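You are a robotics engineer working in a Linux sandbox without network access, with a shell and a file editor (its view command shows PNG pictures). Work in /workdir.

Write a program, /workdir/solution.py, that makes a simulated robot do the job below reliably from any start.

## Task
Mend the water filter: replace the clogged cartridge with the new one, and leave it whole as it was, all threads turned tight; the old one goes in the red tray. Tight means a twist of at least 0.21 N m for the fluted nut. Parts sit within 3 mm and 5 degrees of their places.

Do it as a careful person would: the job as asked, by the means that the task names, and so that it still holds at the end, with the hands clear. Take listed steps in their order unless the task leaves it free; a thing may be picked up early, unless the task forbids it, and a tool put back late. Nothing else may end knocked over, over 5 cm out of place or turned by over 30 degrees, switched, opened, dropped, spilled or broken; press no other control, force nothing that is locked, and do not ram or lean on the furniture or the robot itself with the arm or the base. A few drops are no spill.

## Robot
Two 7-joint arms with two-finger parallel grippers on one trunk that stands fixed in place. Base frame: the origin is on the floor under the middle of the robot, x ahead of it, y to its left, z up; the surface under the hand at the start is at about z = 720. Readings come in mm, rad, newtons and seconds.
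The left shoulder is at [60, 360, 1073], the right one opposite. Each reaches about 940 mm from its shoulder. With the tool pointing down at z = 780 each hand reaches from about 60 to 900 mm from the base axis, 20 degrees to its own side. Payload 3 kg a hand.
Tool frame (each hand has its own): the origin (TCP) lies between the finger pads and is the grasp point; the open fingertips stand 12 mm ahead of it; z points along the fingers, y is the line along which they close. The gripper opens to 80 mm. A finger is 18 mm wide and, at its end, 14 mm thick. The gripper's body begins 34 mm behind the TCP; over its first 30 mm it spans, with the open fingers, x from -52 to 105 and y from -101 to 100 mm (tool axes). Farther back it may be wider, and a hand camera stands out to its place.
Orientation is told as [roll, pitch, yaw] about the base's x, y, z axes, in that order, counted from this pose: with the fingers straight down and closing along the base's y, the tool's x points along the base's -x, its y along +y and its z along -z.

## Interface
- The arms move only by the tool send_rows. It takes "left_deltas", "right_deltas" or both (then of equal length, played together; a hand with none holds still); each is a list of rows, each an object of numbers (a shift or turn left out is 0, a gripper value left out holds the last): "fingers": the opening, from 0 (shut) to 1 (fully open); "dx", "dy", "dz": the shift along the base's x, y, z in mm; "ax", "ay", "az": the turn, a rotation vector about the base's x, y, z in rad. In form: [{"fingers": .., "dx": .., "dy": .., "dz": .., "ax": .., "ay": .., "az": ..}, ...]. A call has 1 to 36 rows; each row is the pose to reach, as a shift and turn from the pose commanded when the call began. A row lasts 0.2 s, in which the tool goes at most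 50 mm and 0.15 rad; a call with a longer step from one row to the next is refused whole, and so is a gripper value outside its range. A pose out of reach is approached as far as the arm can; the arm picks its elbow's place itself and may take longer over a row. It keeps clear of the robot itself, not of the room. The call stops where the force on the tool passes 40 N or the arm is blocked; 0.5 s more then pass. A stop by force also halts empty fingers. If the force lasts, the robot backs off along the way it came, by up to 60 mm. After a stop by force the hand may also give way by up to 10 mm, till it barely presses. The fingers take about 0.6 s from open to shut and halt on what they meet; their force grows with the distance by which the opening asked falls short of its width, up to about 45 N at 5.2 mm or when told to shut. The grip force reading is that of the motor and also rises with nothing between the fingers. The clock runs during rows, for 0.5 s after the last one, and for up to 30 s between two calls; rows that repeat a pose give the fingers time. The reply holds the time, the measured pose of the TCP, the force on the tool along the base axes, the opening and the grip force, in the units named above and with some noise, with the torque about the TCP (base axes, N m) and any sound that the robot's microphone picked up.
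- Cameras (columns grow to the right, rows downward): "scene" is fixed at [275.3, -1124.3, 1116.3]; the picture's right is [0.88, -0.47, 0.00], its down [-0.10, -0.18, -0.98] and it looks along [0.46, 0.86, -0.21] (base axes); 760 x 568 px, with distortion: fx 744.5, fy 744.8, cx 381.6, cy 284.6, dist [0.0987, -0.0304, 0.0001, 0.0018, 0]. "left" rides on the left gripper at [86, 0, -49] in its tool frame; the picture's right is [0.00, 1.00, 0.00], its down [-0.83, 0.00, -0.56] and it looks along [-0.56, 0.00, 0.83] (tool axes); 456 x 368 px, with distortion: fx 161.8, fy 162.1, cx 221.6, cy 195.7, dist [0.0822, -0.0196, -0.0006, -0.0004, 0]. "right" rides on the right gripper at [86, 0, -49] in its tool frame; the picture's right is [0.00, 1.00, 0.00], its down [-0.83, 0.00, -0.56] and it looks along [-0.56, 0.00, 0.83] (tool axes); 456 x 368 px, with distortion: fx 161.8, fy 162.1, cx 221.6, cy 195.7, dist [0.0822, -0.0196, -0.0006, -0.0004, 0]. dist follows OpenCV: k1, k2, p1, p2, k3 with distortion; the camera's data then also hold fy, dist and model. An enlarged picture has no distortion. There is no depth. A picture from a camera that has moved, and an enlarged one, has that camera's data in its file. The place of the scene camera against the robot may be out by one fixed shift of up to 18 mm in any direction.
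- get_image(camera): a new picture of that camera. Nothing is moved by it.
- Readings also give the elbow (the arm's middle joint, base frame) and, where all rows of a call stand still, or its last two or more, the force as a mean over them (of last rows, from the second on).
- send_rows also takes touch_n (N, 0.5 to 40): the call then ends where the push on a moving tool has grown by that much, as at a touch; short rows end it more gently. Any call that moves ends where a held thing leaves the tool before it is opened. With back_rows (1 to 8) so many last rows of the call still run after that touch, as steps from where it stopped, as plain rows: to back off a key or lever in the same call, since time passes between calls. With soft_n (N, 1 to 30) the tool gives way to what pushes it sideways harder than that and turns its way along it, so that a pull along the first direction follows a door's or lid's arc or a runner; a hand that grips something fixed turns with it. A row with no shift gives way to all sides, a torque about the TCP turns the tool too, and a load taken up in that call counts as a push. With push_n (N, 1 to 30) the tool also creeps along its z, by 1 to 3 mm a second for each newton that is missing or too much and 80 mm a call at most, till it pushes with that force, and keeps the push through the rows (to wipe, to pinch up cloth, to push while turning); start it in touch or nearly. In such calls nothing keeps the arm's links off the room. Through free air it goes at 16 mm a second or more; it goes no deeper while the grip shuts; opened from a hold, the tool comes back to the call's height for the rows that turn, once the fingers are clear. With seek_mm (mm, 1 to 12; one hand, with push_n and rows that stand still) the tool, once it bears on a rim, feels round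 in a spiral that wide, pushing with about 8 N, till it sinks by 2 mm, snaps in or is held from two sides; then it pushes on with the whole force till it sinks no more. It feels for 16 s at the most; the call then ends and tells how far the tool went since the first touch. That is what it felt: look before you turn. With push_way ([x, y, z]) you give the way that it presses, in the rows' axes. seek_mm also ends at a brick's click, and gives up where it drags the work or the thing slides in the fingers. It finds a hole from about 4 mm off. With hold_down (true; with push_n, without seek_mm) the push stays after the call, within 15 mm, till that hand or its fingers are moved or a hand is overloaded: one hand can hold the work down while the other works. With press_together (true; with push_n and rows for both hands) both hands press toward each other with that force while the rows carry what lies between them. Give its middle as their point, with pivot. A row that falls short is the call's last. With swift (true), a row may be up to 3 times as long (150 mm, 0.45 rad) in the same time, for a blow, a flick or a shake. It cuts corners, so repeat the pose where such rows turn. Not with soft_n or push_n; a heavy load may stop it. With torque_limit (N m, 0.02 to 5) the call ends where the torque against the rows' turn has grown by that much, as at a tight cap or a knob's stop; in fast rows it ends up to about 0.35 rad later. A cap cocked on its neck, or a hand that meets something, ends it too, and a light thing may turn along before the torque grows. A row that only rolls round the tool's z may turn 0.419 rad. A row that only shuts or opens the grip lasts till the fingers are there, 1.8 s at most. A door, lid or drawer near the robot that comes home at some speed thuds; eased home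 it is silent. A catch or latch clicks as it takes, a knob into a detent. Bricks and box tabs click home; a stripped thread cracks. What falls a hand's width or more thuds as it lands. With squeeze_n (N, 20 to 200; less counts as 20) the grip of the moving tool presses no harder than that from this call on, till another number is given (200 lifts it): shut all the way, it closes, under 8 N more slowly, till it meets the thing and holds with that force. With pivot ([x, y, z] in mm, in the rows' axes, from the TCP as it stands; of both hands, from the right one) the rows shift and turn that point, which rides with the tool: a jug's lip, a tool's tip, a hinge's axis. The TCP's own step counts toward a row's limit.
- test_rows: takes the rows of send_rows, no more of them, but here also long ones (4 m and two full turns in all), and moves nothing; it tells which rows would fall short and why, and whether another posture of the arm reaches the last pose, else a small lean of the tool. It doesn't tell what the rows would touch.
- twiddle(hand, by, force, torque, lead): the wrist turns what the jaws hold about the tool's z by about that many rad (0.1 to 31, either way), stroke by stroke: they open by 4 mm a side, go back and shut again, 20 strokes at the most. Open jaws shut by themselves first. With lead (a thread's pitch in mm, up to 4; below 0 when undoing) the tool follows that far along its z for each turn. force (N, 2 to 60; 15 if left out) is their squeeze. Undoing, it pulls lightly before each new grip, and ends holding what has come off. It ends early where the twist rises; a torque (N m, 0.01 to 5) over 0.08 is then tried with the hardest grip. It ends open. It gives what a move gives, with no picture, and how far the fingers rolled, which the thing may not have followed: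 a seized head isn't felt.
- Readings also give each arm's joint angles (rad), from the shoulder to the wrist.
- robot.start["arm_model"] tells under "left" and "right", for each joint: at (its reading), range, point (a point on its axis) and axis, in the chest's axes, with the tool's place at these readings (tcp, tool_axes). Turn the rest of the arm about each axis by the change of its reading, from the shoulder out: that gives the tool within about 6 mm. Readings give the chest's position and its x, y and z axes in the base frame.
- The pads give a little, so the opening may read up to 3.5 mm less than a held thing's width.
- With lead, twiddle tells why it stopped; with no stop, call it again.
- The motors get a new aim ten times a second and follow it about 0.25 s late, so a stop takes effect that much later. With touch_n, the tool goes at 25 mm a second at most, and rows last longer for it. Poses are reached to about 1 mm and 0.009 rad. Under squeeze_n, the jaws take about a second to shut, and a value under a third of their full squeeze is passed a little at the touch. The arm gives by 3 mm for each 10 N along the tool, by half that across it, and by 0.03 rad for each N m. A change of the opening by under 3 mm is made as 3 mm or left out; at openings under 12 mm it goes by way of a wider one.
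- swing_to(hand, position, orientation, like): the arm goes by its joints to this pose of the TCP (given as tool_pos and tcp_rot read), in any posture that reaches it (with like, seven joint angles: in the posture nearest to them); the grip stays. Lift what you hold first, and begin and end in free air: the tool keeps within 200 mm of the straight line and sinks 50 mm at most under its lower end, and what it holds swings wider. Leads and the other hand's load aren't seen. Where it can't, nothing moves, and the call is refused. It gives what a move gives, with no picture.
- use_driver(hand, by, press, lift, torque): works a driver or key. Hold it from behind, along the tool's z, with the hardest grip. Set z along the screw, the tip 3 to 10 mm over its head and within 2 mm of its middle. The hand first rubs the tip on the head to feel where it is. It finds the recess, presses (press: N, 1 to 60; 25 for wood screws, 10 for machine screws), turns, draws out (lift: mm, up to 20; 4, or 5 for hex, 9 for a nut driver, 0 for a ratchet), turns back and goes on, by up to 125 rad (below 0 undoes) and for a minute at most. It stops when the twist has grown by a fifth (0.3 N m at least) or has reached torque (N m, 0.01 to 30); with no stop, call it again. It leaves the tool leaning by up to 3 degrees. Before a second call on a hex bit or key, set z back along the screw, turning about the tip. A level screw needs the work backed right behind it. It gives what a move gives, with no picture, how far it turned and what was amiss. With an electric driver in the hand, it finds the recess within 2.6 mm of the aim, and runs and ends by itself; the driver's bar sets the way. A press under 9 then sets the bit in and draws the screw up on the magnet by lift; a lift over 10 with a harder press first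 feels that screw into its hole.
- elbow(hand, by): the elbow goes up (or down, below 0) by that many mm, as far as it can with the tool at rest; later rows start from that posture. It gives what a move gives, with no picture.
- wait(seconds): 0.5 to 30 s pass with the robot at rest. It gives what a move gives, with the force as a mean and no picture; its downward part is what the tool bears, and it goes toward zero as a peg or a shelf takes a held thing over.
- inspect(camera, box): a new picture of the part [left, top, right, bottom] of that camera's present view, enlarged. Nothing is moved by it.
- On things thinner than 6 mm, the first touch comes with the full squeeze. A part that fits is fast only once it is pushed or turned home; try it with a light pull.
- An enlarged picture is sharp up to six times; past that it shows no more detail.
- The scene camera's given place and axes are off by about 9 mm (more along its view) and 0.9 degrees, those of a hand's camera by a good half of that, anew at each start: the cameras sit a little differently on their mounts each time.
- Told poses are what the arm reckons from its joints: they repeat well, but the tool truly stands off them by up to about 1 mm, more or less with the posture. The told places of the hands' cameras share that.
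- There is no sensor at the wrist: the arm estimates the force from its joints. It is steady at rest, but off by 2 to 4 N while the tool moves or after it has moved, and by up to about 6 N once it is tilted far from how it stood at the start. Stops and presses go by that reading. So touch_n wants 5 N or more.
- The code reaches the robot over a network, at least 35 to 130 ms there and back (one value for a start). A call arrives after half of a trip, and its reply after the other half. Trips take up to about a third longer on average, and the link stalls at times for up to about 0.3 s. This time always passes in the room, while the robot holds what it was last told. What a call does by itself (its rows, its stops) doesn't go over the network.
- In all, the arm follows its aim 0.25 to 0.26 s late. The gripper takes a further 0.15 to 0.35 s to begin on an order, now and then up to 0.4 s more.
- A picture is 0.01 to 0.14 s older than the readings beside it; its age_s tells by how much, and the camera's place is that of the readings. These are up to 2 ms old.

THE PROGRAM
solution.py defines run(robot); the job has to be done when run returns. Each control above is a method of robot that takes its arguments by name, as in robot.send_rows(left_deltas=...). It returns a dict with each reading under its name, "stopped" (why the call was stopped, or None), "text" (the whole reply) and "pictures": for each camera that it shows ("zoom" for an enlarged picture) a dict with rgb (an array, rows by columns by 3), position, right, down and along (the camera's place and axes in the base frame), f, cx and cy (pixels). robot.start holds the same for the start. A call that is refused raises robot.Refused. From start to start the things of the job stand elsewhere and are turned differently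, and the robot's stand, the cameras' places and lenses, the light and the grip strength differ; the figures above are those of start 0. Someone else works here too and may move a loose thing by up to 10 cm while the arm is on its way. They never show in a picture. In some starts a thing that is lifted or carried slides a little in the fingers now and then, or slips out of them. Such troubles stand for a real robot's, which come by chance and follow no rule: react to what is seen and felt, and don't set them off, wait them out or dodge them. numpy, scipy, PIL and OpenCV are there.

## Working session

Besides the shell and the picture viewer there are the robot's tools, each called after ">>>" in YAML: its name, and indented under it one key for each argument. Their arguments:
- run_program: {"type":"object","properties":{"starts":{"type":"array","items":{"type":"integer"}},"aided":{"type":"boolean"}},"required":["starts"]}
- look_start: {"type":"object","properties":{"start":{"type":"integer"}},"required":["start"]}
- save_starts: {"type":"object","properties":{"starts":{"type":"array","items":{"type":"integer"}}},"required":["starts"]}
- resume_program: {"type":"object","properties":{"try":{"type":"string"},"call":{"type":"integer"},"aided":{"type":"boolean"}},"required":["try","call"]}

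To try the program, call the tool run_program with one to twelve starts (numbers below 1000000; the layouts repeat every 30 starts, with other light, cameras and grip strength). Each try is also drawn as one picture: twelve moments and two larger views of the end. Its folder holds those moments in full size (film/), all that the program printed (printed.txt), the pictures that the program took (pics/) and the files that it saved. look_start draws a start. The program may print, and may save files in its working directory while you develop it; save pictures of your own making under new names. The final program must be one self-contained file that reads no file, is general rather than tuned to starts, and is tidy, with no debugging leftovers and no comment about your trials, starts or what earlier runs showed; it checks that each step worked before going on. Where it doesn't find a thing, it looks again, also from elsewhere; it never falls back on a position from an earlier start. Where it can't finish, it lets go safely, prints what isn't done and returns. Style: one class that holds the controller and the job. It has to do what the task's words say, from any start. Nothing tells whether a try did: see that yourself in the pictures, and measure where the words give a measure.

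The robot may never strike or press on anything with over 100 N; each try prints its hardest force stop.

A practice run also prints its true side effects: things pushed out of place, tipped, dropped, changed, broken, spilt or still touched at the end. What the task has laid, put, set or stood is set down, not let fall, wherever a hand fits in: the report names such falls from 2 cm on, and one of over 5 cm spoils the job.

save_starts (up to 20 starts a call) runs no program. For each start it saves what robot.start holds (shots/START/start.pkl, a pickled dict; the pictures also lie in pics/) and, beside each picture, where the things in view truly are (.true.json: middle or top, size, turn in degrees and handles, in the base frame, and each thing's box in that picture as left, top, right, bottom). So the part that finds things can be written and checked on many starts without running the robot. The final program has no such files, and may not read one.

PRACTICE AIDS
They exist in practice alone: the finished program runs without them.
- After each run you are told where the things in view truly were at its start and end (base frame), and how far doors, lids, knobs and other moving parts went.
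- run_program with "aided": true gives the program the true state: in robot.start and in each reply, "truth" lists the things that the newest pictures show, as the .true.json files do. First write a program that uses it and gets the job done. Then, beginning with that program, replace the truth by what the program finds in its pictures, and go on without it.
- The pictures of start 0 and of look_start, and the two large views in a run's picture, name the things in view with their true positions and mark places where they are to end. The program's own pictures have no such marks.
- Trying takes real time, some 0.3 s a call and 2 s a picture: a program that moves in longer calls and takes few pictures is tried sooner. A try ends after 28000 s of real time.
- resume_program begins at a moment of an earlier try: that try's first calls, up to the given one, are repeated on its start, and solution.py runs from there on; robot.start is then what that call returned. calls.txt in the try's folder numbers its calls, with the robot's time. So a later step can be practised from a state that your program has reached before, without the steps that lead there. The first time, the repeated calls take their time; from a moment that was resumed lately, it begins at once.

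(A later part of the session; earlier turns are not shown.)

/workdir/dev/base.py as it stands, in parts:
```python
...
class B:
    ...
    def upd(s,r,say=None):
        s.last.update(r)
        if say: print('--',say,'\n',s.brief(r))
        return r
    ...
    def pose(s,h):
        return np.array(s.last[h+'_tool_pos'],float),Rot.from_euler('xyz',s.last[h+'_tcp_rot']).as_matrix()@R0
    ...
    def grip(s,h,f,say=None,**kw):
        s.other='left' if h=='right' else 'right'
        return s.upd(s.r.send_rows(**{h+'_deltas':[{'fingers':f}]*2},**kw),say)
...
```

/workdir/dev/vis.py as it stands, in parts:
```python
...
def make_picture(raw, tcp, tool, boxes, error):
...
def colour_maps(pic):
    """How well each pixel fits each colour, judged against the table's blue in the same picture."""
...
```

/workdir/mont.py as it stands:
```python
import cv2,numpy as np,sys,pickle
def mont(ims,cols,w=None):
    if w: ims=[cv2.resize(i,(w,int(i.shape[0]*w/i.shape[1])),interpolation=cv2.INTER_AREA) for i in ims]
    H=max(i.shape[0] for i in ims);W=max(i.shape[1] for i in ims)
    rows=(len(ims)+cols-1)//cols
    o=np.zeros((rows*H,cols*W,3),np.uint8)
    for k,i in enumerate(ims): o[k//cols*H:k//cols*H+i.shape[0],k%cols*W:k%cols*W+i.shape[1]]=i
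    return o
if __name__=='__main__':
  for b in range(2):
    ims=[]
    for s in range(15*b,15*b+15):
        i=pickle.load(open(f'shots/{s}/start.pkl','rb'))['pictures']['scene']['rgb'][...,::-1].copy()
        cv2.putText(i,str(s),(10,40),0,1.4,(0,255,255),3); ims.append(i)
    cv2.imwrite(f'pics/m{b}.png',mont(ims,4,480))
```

```bash
cd /workdir && for s in 0 13 22 5; do echo == $s; grep -v "^ \|^Trace\|^$" runs/011_start$s/log.txt | tail -12 | cut -c1-330; done
```

```text
== 0
[294s #66]    truth fluted nut [646.0, 170.0, 728.0] 0 -85.0
[294s #66]    fit p066 nut foot [645.1 169.8 720.5] d [0.10 -0.25 0.52] lean 0.0 score 0.86
[294s #66] bring (housing,table)
[294s #66] plan (housing,[741.3 67.2 747.7],table) -> {hand=right tilt=0.17 start=0.56 end=0.40 goal=[675.0 -100.0 720.0] site=table merit=109.23} 
[294s #66] take (housing,{hand=right tilt=0.17 start=0.56 end=0.40 goal=[675.0 -100.0 720.0] site=table merit=109.23})
[305s #70]    fit p070 stack foot [741.7 68.1 718.5] d [0.42 0.90 -1.18] lean 0.0 score 0.76
[311s #74] feel_down (right,[740.7 67.5 869.4],0) -> 0.42 
[316s #77]    send_rows {} STOP stopped in row 5 (right hand): the held thing left the tool; the commanded pose is now the measured one pos [741.0, 67.0, 919.1] F [-0.6, -2.4, 0.5] T [0.2, -0.11, 0.14] gap 27.5 []
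[316s #77] !! take the right hand was stopped: stopped in row 5 (right hand): the held thing left the tool; the commanded pose is now the measured one
[316s #77] Traceback (most recent call last):
RuntimeError: the right hand was stopped: stopped in row 5 (right hand): the held thing left the tool; the commanded pose is now the measured one
[316s #77] END
== 13
[321s #91] plan (cap,[781.5 -13.0 832.2],table) -> {hand=right tilt=0.00 start=0.45 end=0.62 goal=[615.0 35.0 720.0] site=table merit=62.44} 
[321s #91] take (cap,{hand=right tilt=0.00 start=0.45 end=0.62 goal=[615.0 35.0 720.0] site=table merit=62.44})
[325s #94]    fit p094 stack foot [782.0 -13.0 719.0] d [0.55 0.02 -0.19] lean 0.0 score 0.73
[334s #98]    send_rows {'touch_n': 6} STOP stopped in row 26 (right hand): the force on the tool changed by as much as was asked; the commanded pose now lies on the row's line, as far along as the tool got pos [782.6, -12.5, 854.1] F [-0.5, 1.5, -0.8] T [-0.14, -0.14, 0.2] gap 32.0 []
[334s #98] feel_down (right,[782.0 -13.0 854.0],4) -> 0.09 
[340s #102] set_down (cap,{hand=right tilt=0.00 start=0.45 end=0.62 goal=[615.0 35.0 720.0] site=table merit=62.44})
[344s #104]    send_rows {} STOP stopped in row 3 (right hand): the held thing left the tool; the commanded pose is now the measured one pos [615.4, 35.4, 866.4] F [-1.5, 0.3, -2.0] T [-0.01, -0.19, 0.18] gap 1.4 ['heard: thud']
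[344s #104]    text ['heard: thud']
[344s #104] !! set_down the right hand was stopped: stopped in row 3 (right hand): the held thing left the tool; the commanded pose is now the measured one
[344s #104] Traceback (most recent call last):
RuntimeError: the right hand was stopped: stopped in row 3 (right hand): the held thing left the tool; the commanded pose is now the measured one
[344s #104] END
== 22
[448s #152]    truth clogged cartridge [768.0, -413.0, 766.0] 0 -159.0
[448s #152]    fit p152 new foot [767.8 -414.2 723.0] d [0.58 0.30 -1.00] lean 0.0 score 0.95
[448s #152] bring (new,rod)
[448s #152] plan (new,[794.8 -87.2 719.6],rod) -> {hand=left tilt=0.79 start=-0.55 end=-0.56 goal=[804.1 203.9 747.3] site=rod margin=[29.0]} 
[448s #152] take (new,{hand=left tilt=0.79 start=-0.55 end=-0.56 goal=[804.1 203.9 747.3] site=rod margin=[29.0]})
[459s #157]    fit p157 new foot [794.6 -85.8 719.9] d [-0.25 1.44 0.29] lean 0.0 score 0.96
[464s #161] feel_down (left,[790.6 -83.4 796.8],0) -> 0.12 
[471s #164]    send_rows {} STOP stopped in row 7 (left hand): the held thing left the tool; the commanded pose is now the measured one pos [791.2, -82.9, 872.1] F [0.6, -0.4, 1.3] T [0.0, 0.05, -0.14] gap 29.7 []
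[471s #164] !! take the left hand was stopped: stopped in row 7 (left hand): the held thing left the tool; the commanded pose is now the measured one
[471s #164] Traceback (most recent call last):
RuntimeError: the left hand was stopped: stopped in row 7 (left hand): the held thing left the tool; the commanded pose is now the measured one
[471s #164] END
== 5
[397s #127]    fit p127 new foot [784.3 -150.9 724.7] d [0.36 0.29 0.67] lean 0.0 score 0.95
[397s #127] bring (new,rod)
[397s #127] plan (new,[926.1 265.5 721.2],rod) -> {hand=left tilt=0.79 start=-0.11 end=-0.26 goal=[733.8 177.3 748.3] site=rod margin=[12.6]} 
[397s #127] take (new,{hand=left tilt=0.79 start=-0.11 end=-0.26 goal=[733.8 177.3 748.3] site=rod margin=[12.6]})
[404s #131]    fit p131 new foot [926.2 265.5 720.6] d [0.07 0.04 -0.61] lean 0.0 score 0.96
[406s #132]    text ['the left forearm leant on something, up to 20 N']
[407s #133]    text ['the left forearm leant on something, up to 22 N']
[408s #134]    text ['the left forearm leant on something, up to 32 N']
[408s #134] !! take the left hand fell short of its goal
[408s #134] Traceback (most recent call last):
RuntimeError: the left hand fell short of its goal
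[408s #134] END
```

```bash
cd /workdir && ls runs/011_start5/film runs/011_start22/film; tail -5 runs/011_start5/calls.txt | cut -c1-400; python - <<'E'
import cv2,glob
from mont import mont
ims=[cv2.imread(sorted(glob.glob(f'runs/011_start{s}/film/*'))[-1]) for s in (5,22,13,0)]
cv2.imwrite('pics/v.png',mont(ims,2))
E
grep -h posture runs/011_*/log.txt | head -20
```

```text
runs/011_start22/film:
00_0s.png
01_14s.png
02_31s.png
03_46s.png
04_67s.png
05_82s.png
06_161s.png
07_284s.png
08_334s.png
09_371s.png
10_435s.png
11_471s.png

runs/011_start5/film:
00_0s.png
01_13s.png
02_25s.png
03_41s.png
04_53s.png
05_70s.png
06_84s.png
07_220s.png
08_296s.png
09_332s.png
10_371s.png
11_408s.png
130 404.5 s send_rows
131 404.6 s inspect
132 406.0 s send_rows
133 407.0 s send_rows
134 408.0 s send_rows
[375s #110]    posture right [0.248, 0.492, 0.148, 1.906, -1.318, 0.264, 1.504] [695.3, -62.8, 932.9]
[377s #112]    posture right [0.244, 0.607, 0.138, 1.784, -1.312, 0.246, 1.473] [726.6, -60.9, 910.9]
[378s #113]    posture right [0.248, 0.609, 0.138, 1.78, -1.309, 0.255, 1.478] [727.2, -59.9, 911.3]
[383s #115]    posture right [0.307, 0.785, 0.059, 1.674, -1.548, 0.208, 1.731] [726.1, -59.9, 824.8]
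[386s #116]    posture right [0.307, 0.785, 0.059, 1.674, -1.548, 0.208, 1.731] [726.2, -60.0, 824.9]
[387s #117]    posture right [0.3, 0.764, 0.068, 1.686, -1.518, 0.213, 1.698] [726.6, -59.8, 834.4]
[396s #120]    posture right [-0.564, 0.661, 0.496, 1.932, -2.22, 0.138, 1.897] [699.6, -344.6, 845.9]
[398s #122]    posture right [-0.689, 0.787, 0.628, 1.929, -2.285, 0.241, 1.848] [699.1, -346.3, 812.9]
[400s #123]    posture right [-0.787, 0.873, 0.735, 1.939, -2.288, 0.321, 1.758] [699.2, -345.4, 800.6]
[402s #124]    posture right [-0.787, 0.873, 0.735, 1.939, -2.288, 0.321, 1.758] [699.2, -345.4, 800.6]
[403s #125]    posture right [-0.792, 0.791, 0.737, 1.969, -2.199, 0.284, 1.714] [699.4, -345.7, 831.0]
[405s #126]    posture right [-0.798, 0.527, 0.721, 2.063, -1.784, 0.155, 1.442] [699.6, -345.8, 927.8]
[406s #127]    posture right [-0.85, 0.461, 0.752, 2.142, -1.932, 0.129, 1.6] [667.8, -346.2, 927.4]
[408s #128]    posture right [-0.859, 0.677, 0.784, 2.089, -2.229, 0.272, 1.782] [667.9, -345.7, 854.2]
[410s #130]    posture right [-0.85, 0.459, 0.756, 2.143, -1.915, 0.14, 1.587] [668.4, -345.4, 927.4]
```

View /workdir/pics/v.png

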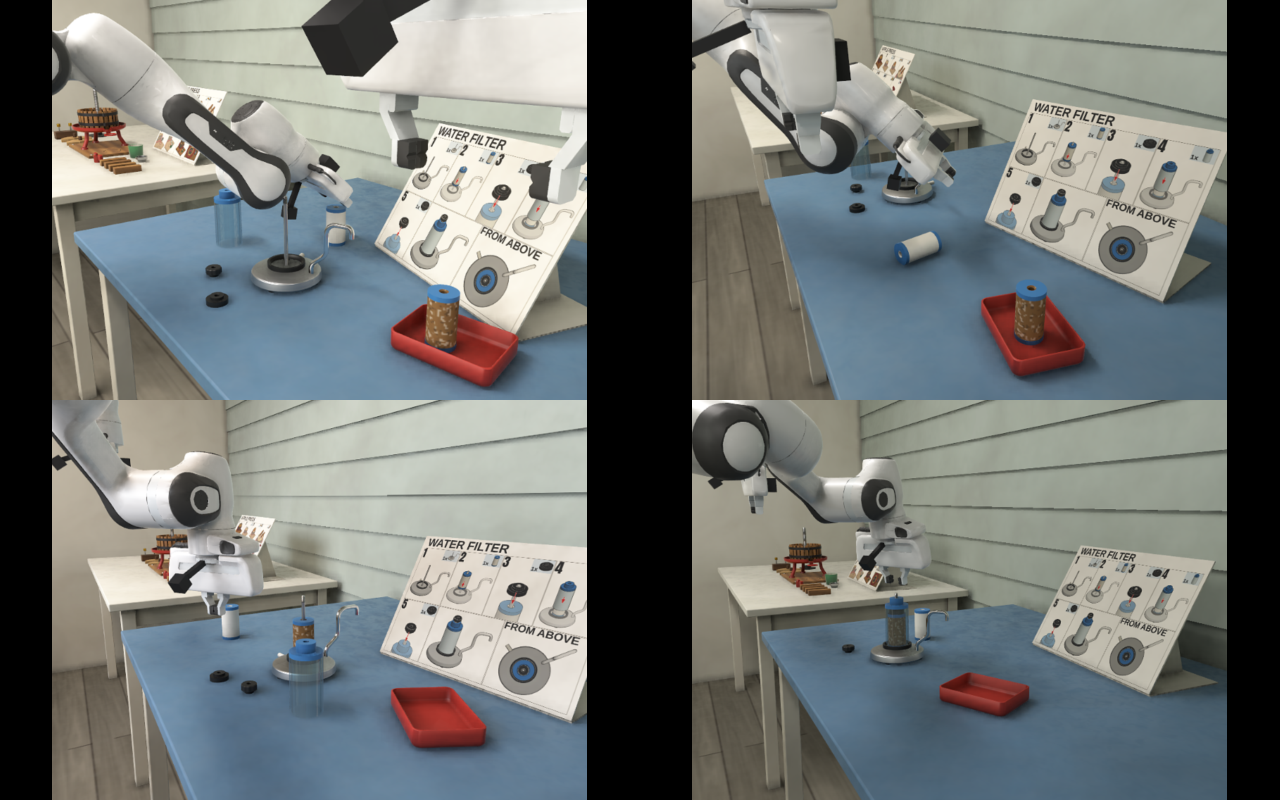

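```bash
cd /workdir && grep -n "twiddle\|truth fluted\|truth water" runs/011_start9/log.txt | cut -c1-330 | tail -12; tail -8 runs/011_start9/calls.txt; cat > dev/e6.py <<'E'
def run(robot):
    b=B(robot); h='left'
    def tr():
        r=robot.get_image(camera='scene')
        return [(t['name'][:5],t['yaw']) for t in r['truth'] if t['name'] in('fluted nut','water filter base','clear filter housing')]
    p,R=b.pose(h); print(p,b.last[h+'_joint angles'],tr())
    b.grip(h,0,squeeze_n=45)
    def step(deg):
        r=robot.send_rows(left_deltas=[{'az':np.radians(deg)}]*2); b.upd(r)
        return r[h+'_ft_torque'][2], round(np.degrees(r[h+'_tcp_rot'][2]),1), r['stopped'], [l for l in r['text'].split('\n') if 'heard' in l]
    print('hold',step(0))
    for k in range(12):
        print('undo',step(4),tr() if k%3==2 else '')
    for k in range(26):
        o=step(-4); print('do',o,tr() if k%3==2 else '')
        if abs(o[0])>1.0: break
    for k in range(6):
        print('undo',step(3),tr() if k%3==2 else '')
E
cat dev/base.py dev/e6.py > solution.py
```

```text
1:[0s #1]    truth water filter base [816.0, 94.0, 802.0] 0 -97.0
5:[0s #1]    truth fluted nut [805.0, 116.0, 880.0] 0 -97.0
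28:[192s #78]    twiddle {'hand': 'left', 'by': -31, 'force': 25, 'torque': 1.0, 'lead': -1.25} STOP None pos [805.3, 116.1, 889.5] F [-0.4, 0.1, 0.4] T [0.15, 0.19, -0.09] gap 44.5 ['fingers rolled: -14.312', 'strokes: 6']
29:[255s #79]    twiddle {'hand': 'left', 'by': -31, 'force': 25, 'torque': 1.0, 'lead': -1.25} STOP None pos [805.3, 115.3, 893.0] F [-0.2, 0.0, -0.1] T [0.18, 0.03, -0.11] gap 44.5 ['fingers rolled: -12.741', 'strokes: 5']
30:[314s #80]    twiddle {'hand': 'left', 'by': -31, 'force': 25, 'torque': 1.0, 'lead': -1.25} STOP it has come off its thread and is still held pos [805.2, 116.3, 900.0] F [0.9, 0.4, 1.4] T [-0.05, 0.07, -0.17] gap 27.5 ['fingers rolled: -12.566', 'strokes: 5']
32:[323s #85]    truth fluted nut [659.0, 79.0, 773.0] 1 -92.0
37:[330s #91]    truth fluted nut [662.0, 80.0, 728.0] 0 -92.0
130:[584s #237]    truth fluted nut [787.0, 54.0, 906.0] 0 -85.0
137:[660s #245]    twiddle {'hand': 'left', 'by': 31, 'force': 20, 'torque': 0.32, 'lead': 1.25} STOP None pos [805.5, 116.1, 891.3] F [-1.3, -1.3, 1.2] T [0.26, 0.03, -0.08] gap 42.5 ['fingers rolled: 19.199', 'strokes: 7']
138:[725s #246]    twiddle {'hand': 'left', 'by': 31, 'force': 20, 'torque': 0.32, 'lead': 1.25} STOP None pos [805.5, 115.9, 887.9] F [-0.9, 0.1, -0.9] T [0.22, 0.1, -0.06] gap 42.5 ['fingers rolled: 15.708', 'strokes: 6']
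139:[752s #247]    twiddle {'hand': 'left', 'by': 31, 'force': 20, 'torque': 0.32, 'lead': 1.25} STOP the twist at the wrist rose to the torque asked for pos [805.9, 116.1, 887.3] F [0.0, -1.1, 0.0] T [0.19, 0.05, 0.02] gap 42.6 ['fingers rolled: 2.618', 'strokes: 3']
140:[760s #252]    truth fluted nut [806.0, 116.0, 880.0] 0 -102.0
246 724.9 s twiddle
247 751.7 s twiddle
248 752.9 s send_rows
249 754.2 s send_rows
250 757.1 s send_rows
251 759.9 s send_rows
252 759.9 s inspect
253 764.1 s send_rows
```

>>> resume_program:
  try: "011_start9"
  call: 247
  aided: true

```text
start 9: the program ran to its end; ended at 796 s after 64 calls; force stops 0; side effects: wf nut is still touched; picture: runs/012_start9/film.png
truly, at the start (base frame, mm): water filter base middle [816.0, 94.0, 802.0], turned -97.0 degrees; new cartridge middle [600.0, 198.0, 762.0], turned -101.0 degrees; sealing cap middle [805.0, 116.0, 840.0], turned -97.0 degrees; clear filter housing middle [805.0, 116.0, 810.0], turned -97.0 degrees; fluted nut middle [805.0, 116.0, 880.0], turned -97.0 degrees; clogged cartridge middle [805.0, 116.0, 790.0], turned -97.0 degrees; scrap top [763.0, -204.0, 724.0], turned -111.0 degrees; red tray middle [763.0, -204.0, 735.0], turned -111.0 degrees
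truly, at the end (base frame, mm): water filter base middle [816.0, 94.0, 802.0], turned -100.0 degrees; new cartridge middle [807.0, 116.0, 790.0], turned -140.0 degrees; sealing cap middle [807.0, 116.0, 840.0], turned -98.0 degrees; clear filter housing middle [807.0, 117.0, 810.0], turned -99.0 degrees; fluted nut middle [806.0, 116.0, 880.0], turned -121.0 degrees; clogged cartridge middle [748.0, -200.0, 766.0], turned -117.0 degrees; scrap top [763.0, -204.0, 724.0], turned -111.0 degrees; red tray middle [763.0, -204.0, 735.0], turned -111.0 degrees; leaflet middle [1050.0, -239.0, 853.0], turned -86.0 degrees
loat64(-158.1), None, []) [('water', -97.0), ('clear', -96.0), ('flute', -90.0)]
undo (-0.09, np.float64(-154.0), None, []) 
undo (-0.18, np.float64(-149.9), None, []) 
undo (-0.1, np.float64(-145.9), None, []) [('water', -97.0), ('clear', -96.0), ('flute', -78.0)]
undo (-0.14, np.float64(-141.6), None, []) 
undo (-0.06, np.float64(-138.0), None, []) 
undo (-0.1, np.float64(-133.7), None, []) [('water', -97.0), ('clear', -96.0), ('flute', -66.0)]
undo (-0.16, np.float64(-129.9), None, []) 
undo (-0.2, np.float64(-125.9), None, []) 
undo (-0.13, np.float64(-121.7), None, []) [('water', -97.0), ('clear', -96.0), ('flute', -54.0)]
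do (-0.01, np.float64(-125.5), None, []) 
do (-0.06, np.float64(-129.5), None, []) 
do (-0.08, np.float64(-133.6), None, []) [('water', -97.0), ('clear', -96.0), ('flute', -66.0)]
do (0.01, np.float64(-137.4), None, []) 
do (0.0, np.float64(-141.6), None, []) 
do (0.07, np.float64(-145.6), None, []) [('water', -97.0), ('clear', -96.0), ('flute', -78.0)]
do (-0.04, np.float64(-149.7), None, []) 
do (0.15, np.float64(-153.3), None, []) 
do (0.13, np.float64(-157.6), None, []) [('water', -97.0), ('clear', -96.0), ('flute', -90.0)]
do (0.16, np.float64(-161.2), None, []) 
do (0.45, np.float64(-165.1), None, []) 
do (0.27, np.float64(-169.1), None, []) [('water', -98.0), ('clear', -98.0), ('flute', -101.0)]
do (0.2, np.float64(-173.0), None, []) 
do (0.33, np.float64(-176.9), None, []) 
do (0.49, np.float64(179.4), None, []) [('water', -98.0), ('clear', -98.0), ('flute', -112.0)]
do (0.71, np.float64(175.3), None, []) 
do (0.61, np.float64(171.6), None, []) 
do (0.45, np.float64(167.2), None, []) [('water', -100.0), ('clear', -99.0), ('flute', -121.0)]
do (0.48, np.float64(163.1), None, []) 
do (0.63, np.float64(159.2), None, []) 
do (0.26, np.float64(155.0), None, []) [('water', -100.0), ('clear', -99.0), ('flute', -122.0)]
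do (0.37, np.float64(150.7), None, []) 
do (0.4, np.float64(146.9), None, []) 
do (0.3, np.float64(142.9), None, []) [('water', -100.0), ('clear', -99.0), ('flute', -122.0)]
do (0.19, np.float64(138.4), None, []) 
do (0.04, np.float64(134.5), None, []) 
undo (-0.61, np.float64(136.0), None, []) 
undo (-0.38, np.float64(139.6), None, []) 
undo (-0.53, np.float64(142.7), None, []) [('water', -100.0), ('clear', -99.0), ('flute', -121.0)]
undo (-0.28, np.float64(145.6), None, []) 
undo (-0.35, np.float64(148.6), None, []) 
undo (-0.21, np.float64(151.9), None, []) [('water', -100.0), ('clear', -99.0), ('flute', -121.0)]
```

```bash
cd /workdir && head -8 runs/012_start9/printed.txt; grep -h "twiddle.*'by': 31" runs/011_start{2,7}/log.txt | cut -c100-330; grep -h "truth fluted" runs/011_start{2,7}/log.txt
```

```text
[805.8 116.1 887.4] [0.138, 1.082, 0.363, 0.881, -0.34, 1.257, -2.527] [('water', -97.0), ('clear', -96.0), ('flute', -102.0)]
hold (0.13, np.float64(-169.6), None, [])
undo (-0.35, np.float64(-166.4), None, []) 
undo (-0.33, np.float64(-162.1), None, []) 
undo (-0.2, np.float64(-158.1), None, []) [('water', -97.0), ('clear', -96.0), ('flute', -90.0)]
undo (-0.09, np.float64(-154.0), None, []) 
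undo (-0.18, np.float64(-149.9), None, []) 
undo (-0.1, np.float64(-145.9), None, []) [('water', -97.0), ('clear', -96.0), ('flute', -78.0)]
one pos [699.4, 247.0, 893.1] F [0.8, 0.7, 2.6] T [-0.08, 0.14, 0.08] gap 45.0 ['fingers rolled: 19.548', 'strokes: 7']
one pos [699.4, 247.0, 889.9] F [-0.5, 0.2, 1.7] T [-0.11, 0.0, -0.02] gap 43.5 ['fingers rolled: 15.708', 'strokes: 6']
he twist at the wrist rose to the torque asked for pos [698.6, 246.2, 889.0] F [0.2, -1.3, 1.7] T [0.16, 0.1, -0.07] gap 42.4 ['fingers rolled: 2.601', 'strokes: 3']
one pos [731.1, -60.0, 891.4] F [-0.3, 1.3, 2.7] T [-0.16, -0.1, -0.07] gap 45.4 ['fingers rolled: 19.199', 'strokes: 7']
one pos [731.6, -59.6, 889.9] F [-0.5, -1.1, 3.0] T [0.12, -0.06, -0.08] gap 45.3 ['fingers rolled: 15.708', 'strokes: 6']
he twist at the wrist rose to the torque asked for pos [731.2, -59.7, 889.4] F [0.6, 3.2, 1.1] T [-0.35, -0.04, -0.1] gap 45.4 ['fingers rolled: 3.194', 'strokes: 4']
[0s #1]    truth fluted nut [700.0, 248.0, 880.0] 0 -147.0
[295s #62]    truth fluted nut [584.0, 335.0, 774.0] 0 -144.0
[303s #68]    truth fluted nut [588.0, 336.0, 728.0] 0 -144.0
[594s #229]    truth fluted nut [690.0, 184.0, 905.0] 0 -151.0
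[594s #230]    truth fluted nut [690.0, 184.0, 906.0] 0 -151.0
[766s #242]    truth fluted nut [700.0, 248.0, 880.0] 0 -168.0
[0s #1]    truth fluted nut [731.0, -60.0, 880.0] 0 -75.0
[292s #62]    truth fluted nut [661.0, 65.0, 774.0] 1 -68.0
[300s #68]    truth fluted nut [661.0, 65.0, 728.0] 0 -68.0
[568s #214]    truth fluted nut [698.0, -117.0, 907.0] 0 -74.0
[581s #225]    truth fluted nut [695.0, -115.0, 907.0] 3 -74.0
[762s #238]    truth fluted nut [731.0, -60.0, 880.0] 0 -92.0
```

```bash
cd /workdir && cat > dev/pk.py <<'E'
import sys,pickle,glob,json,time,numpy as np,cv2
sys.path[:0]=['/workdir','/workdir/dev']
from types import SimpleNamespace as NS
from mont import mont
G={}; exec(open('/workdir/dev/vis.py').read()+open('/workdir/dev/job.py').read(),G); V=NS(**G)
np.set_printoptions(precision=1,suppress=True,linewidth=200)
def load(f):
    d=pickle.load(open(f,'rb'))
    raw=dict(rgb=d['rgb'],f=d['f'],cx=d['centre'][0],cy=d['centre'][1],position=d['eye'],right=d['axes'][0],down=d['axes'][1],along=d['axes'][2])
    p=V.make_picture(raw,d['tcp'],d['tool'],d['boxes'],np.zeros(6)); p.truth=d['truth']; return p
def colours(p):
    m=V.colour_maps(p); im=np.zeros(p.rgb.shape,np.float32)
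    for k,c in dict(table=(90,90,90),pale=(255,255,255),black=(0,255,0),blue=(255,80,0),brown=(0,160,255),red=(0,0,255)).items(): im+=m[k][...,None]*np.array(c)
    return np.clip(im,0,255).astype(np.uint8)*(p.clear>0)[...,None]
E
python - <<'E'
import sys; sys.path.insert(0,'dev')
from pk import *
ims=[]
for f in ('011_start2/p039','011_start2/p042','011_start9/p004','011_start13/p004'):
    g=sorted(glob.glob('runs/'+f.split('/')[0]+'/p*.pkl')); 
    f=min(g,key=lambda x:abs(int(x[-7:-4])-int(f[-3:]))); p=load(f); ims+=[p.rgb[...,::-1],colours(p)]
for n in (62,99,207,242):
    ims.append(cv2.resize(cv2.imread(f'runs/011_start2/f{n:03d}.jpg'),(456,373),interpolation=cv2.INTER_AREA))
cv2.imwrite('pics/v.png',mont(ims,4))
E
```

```text
(no output)
```

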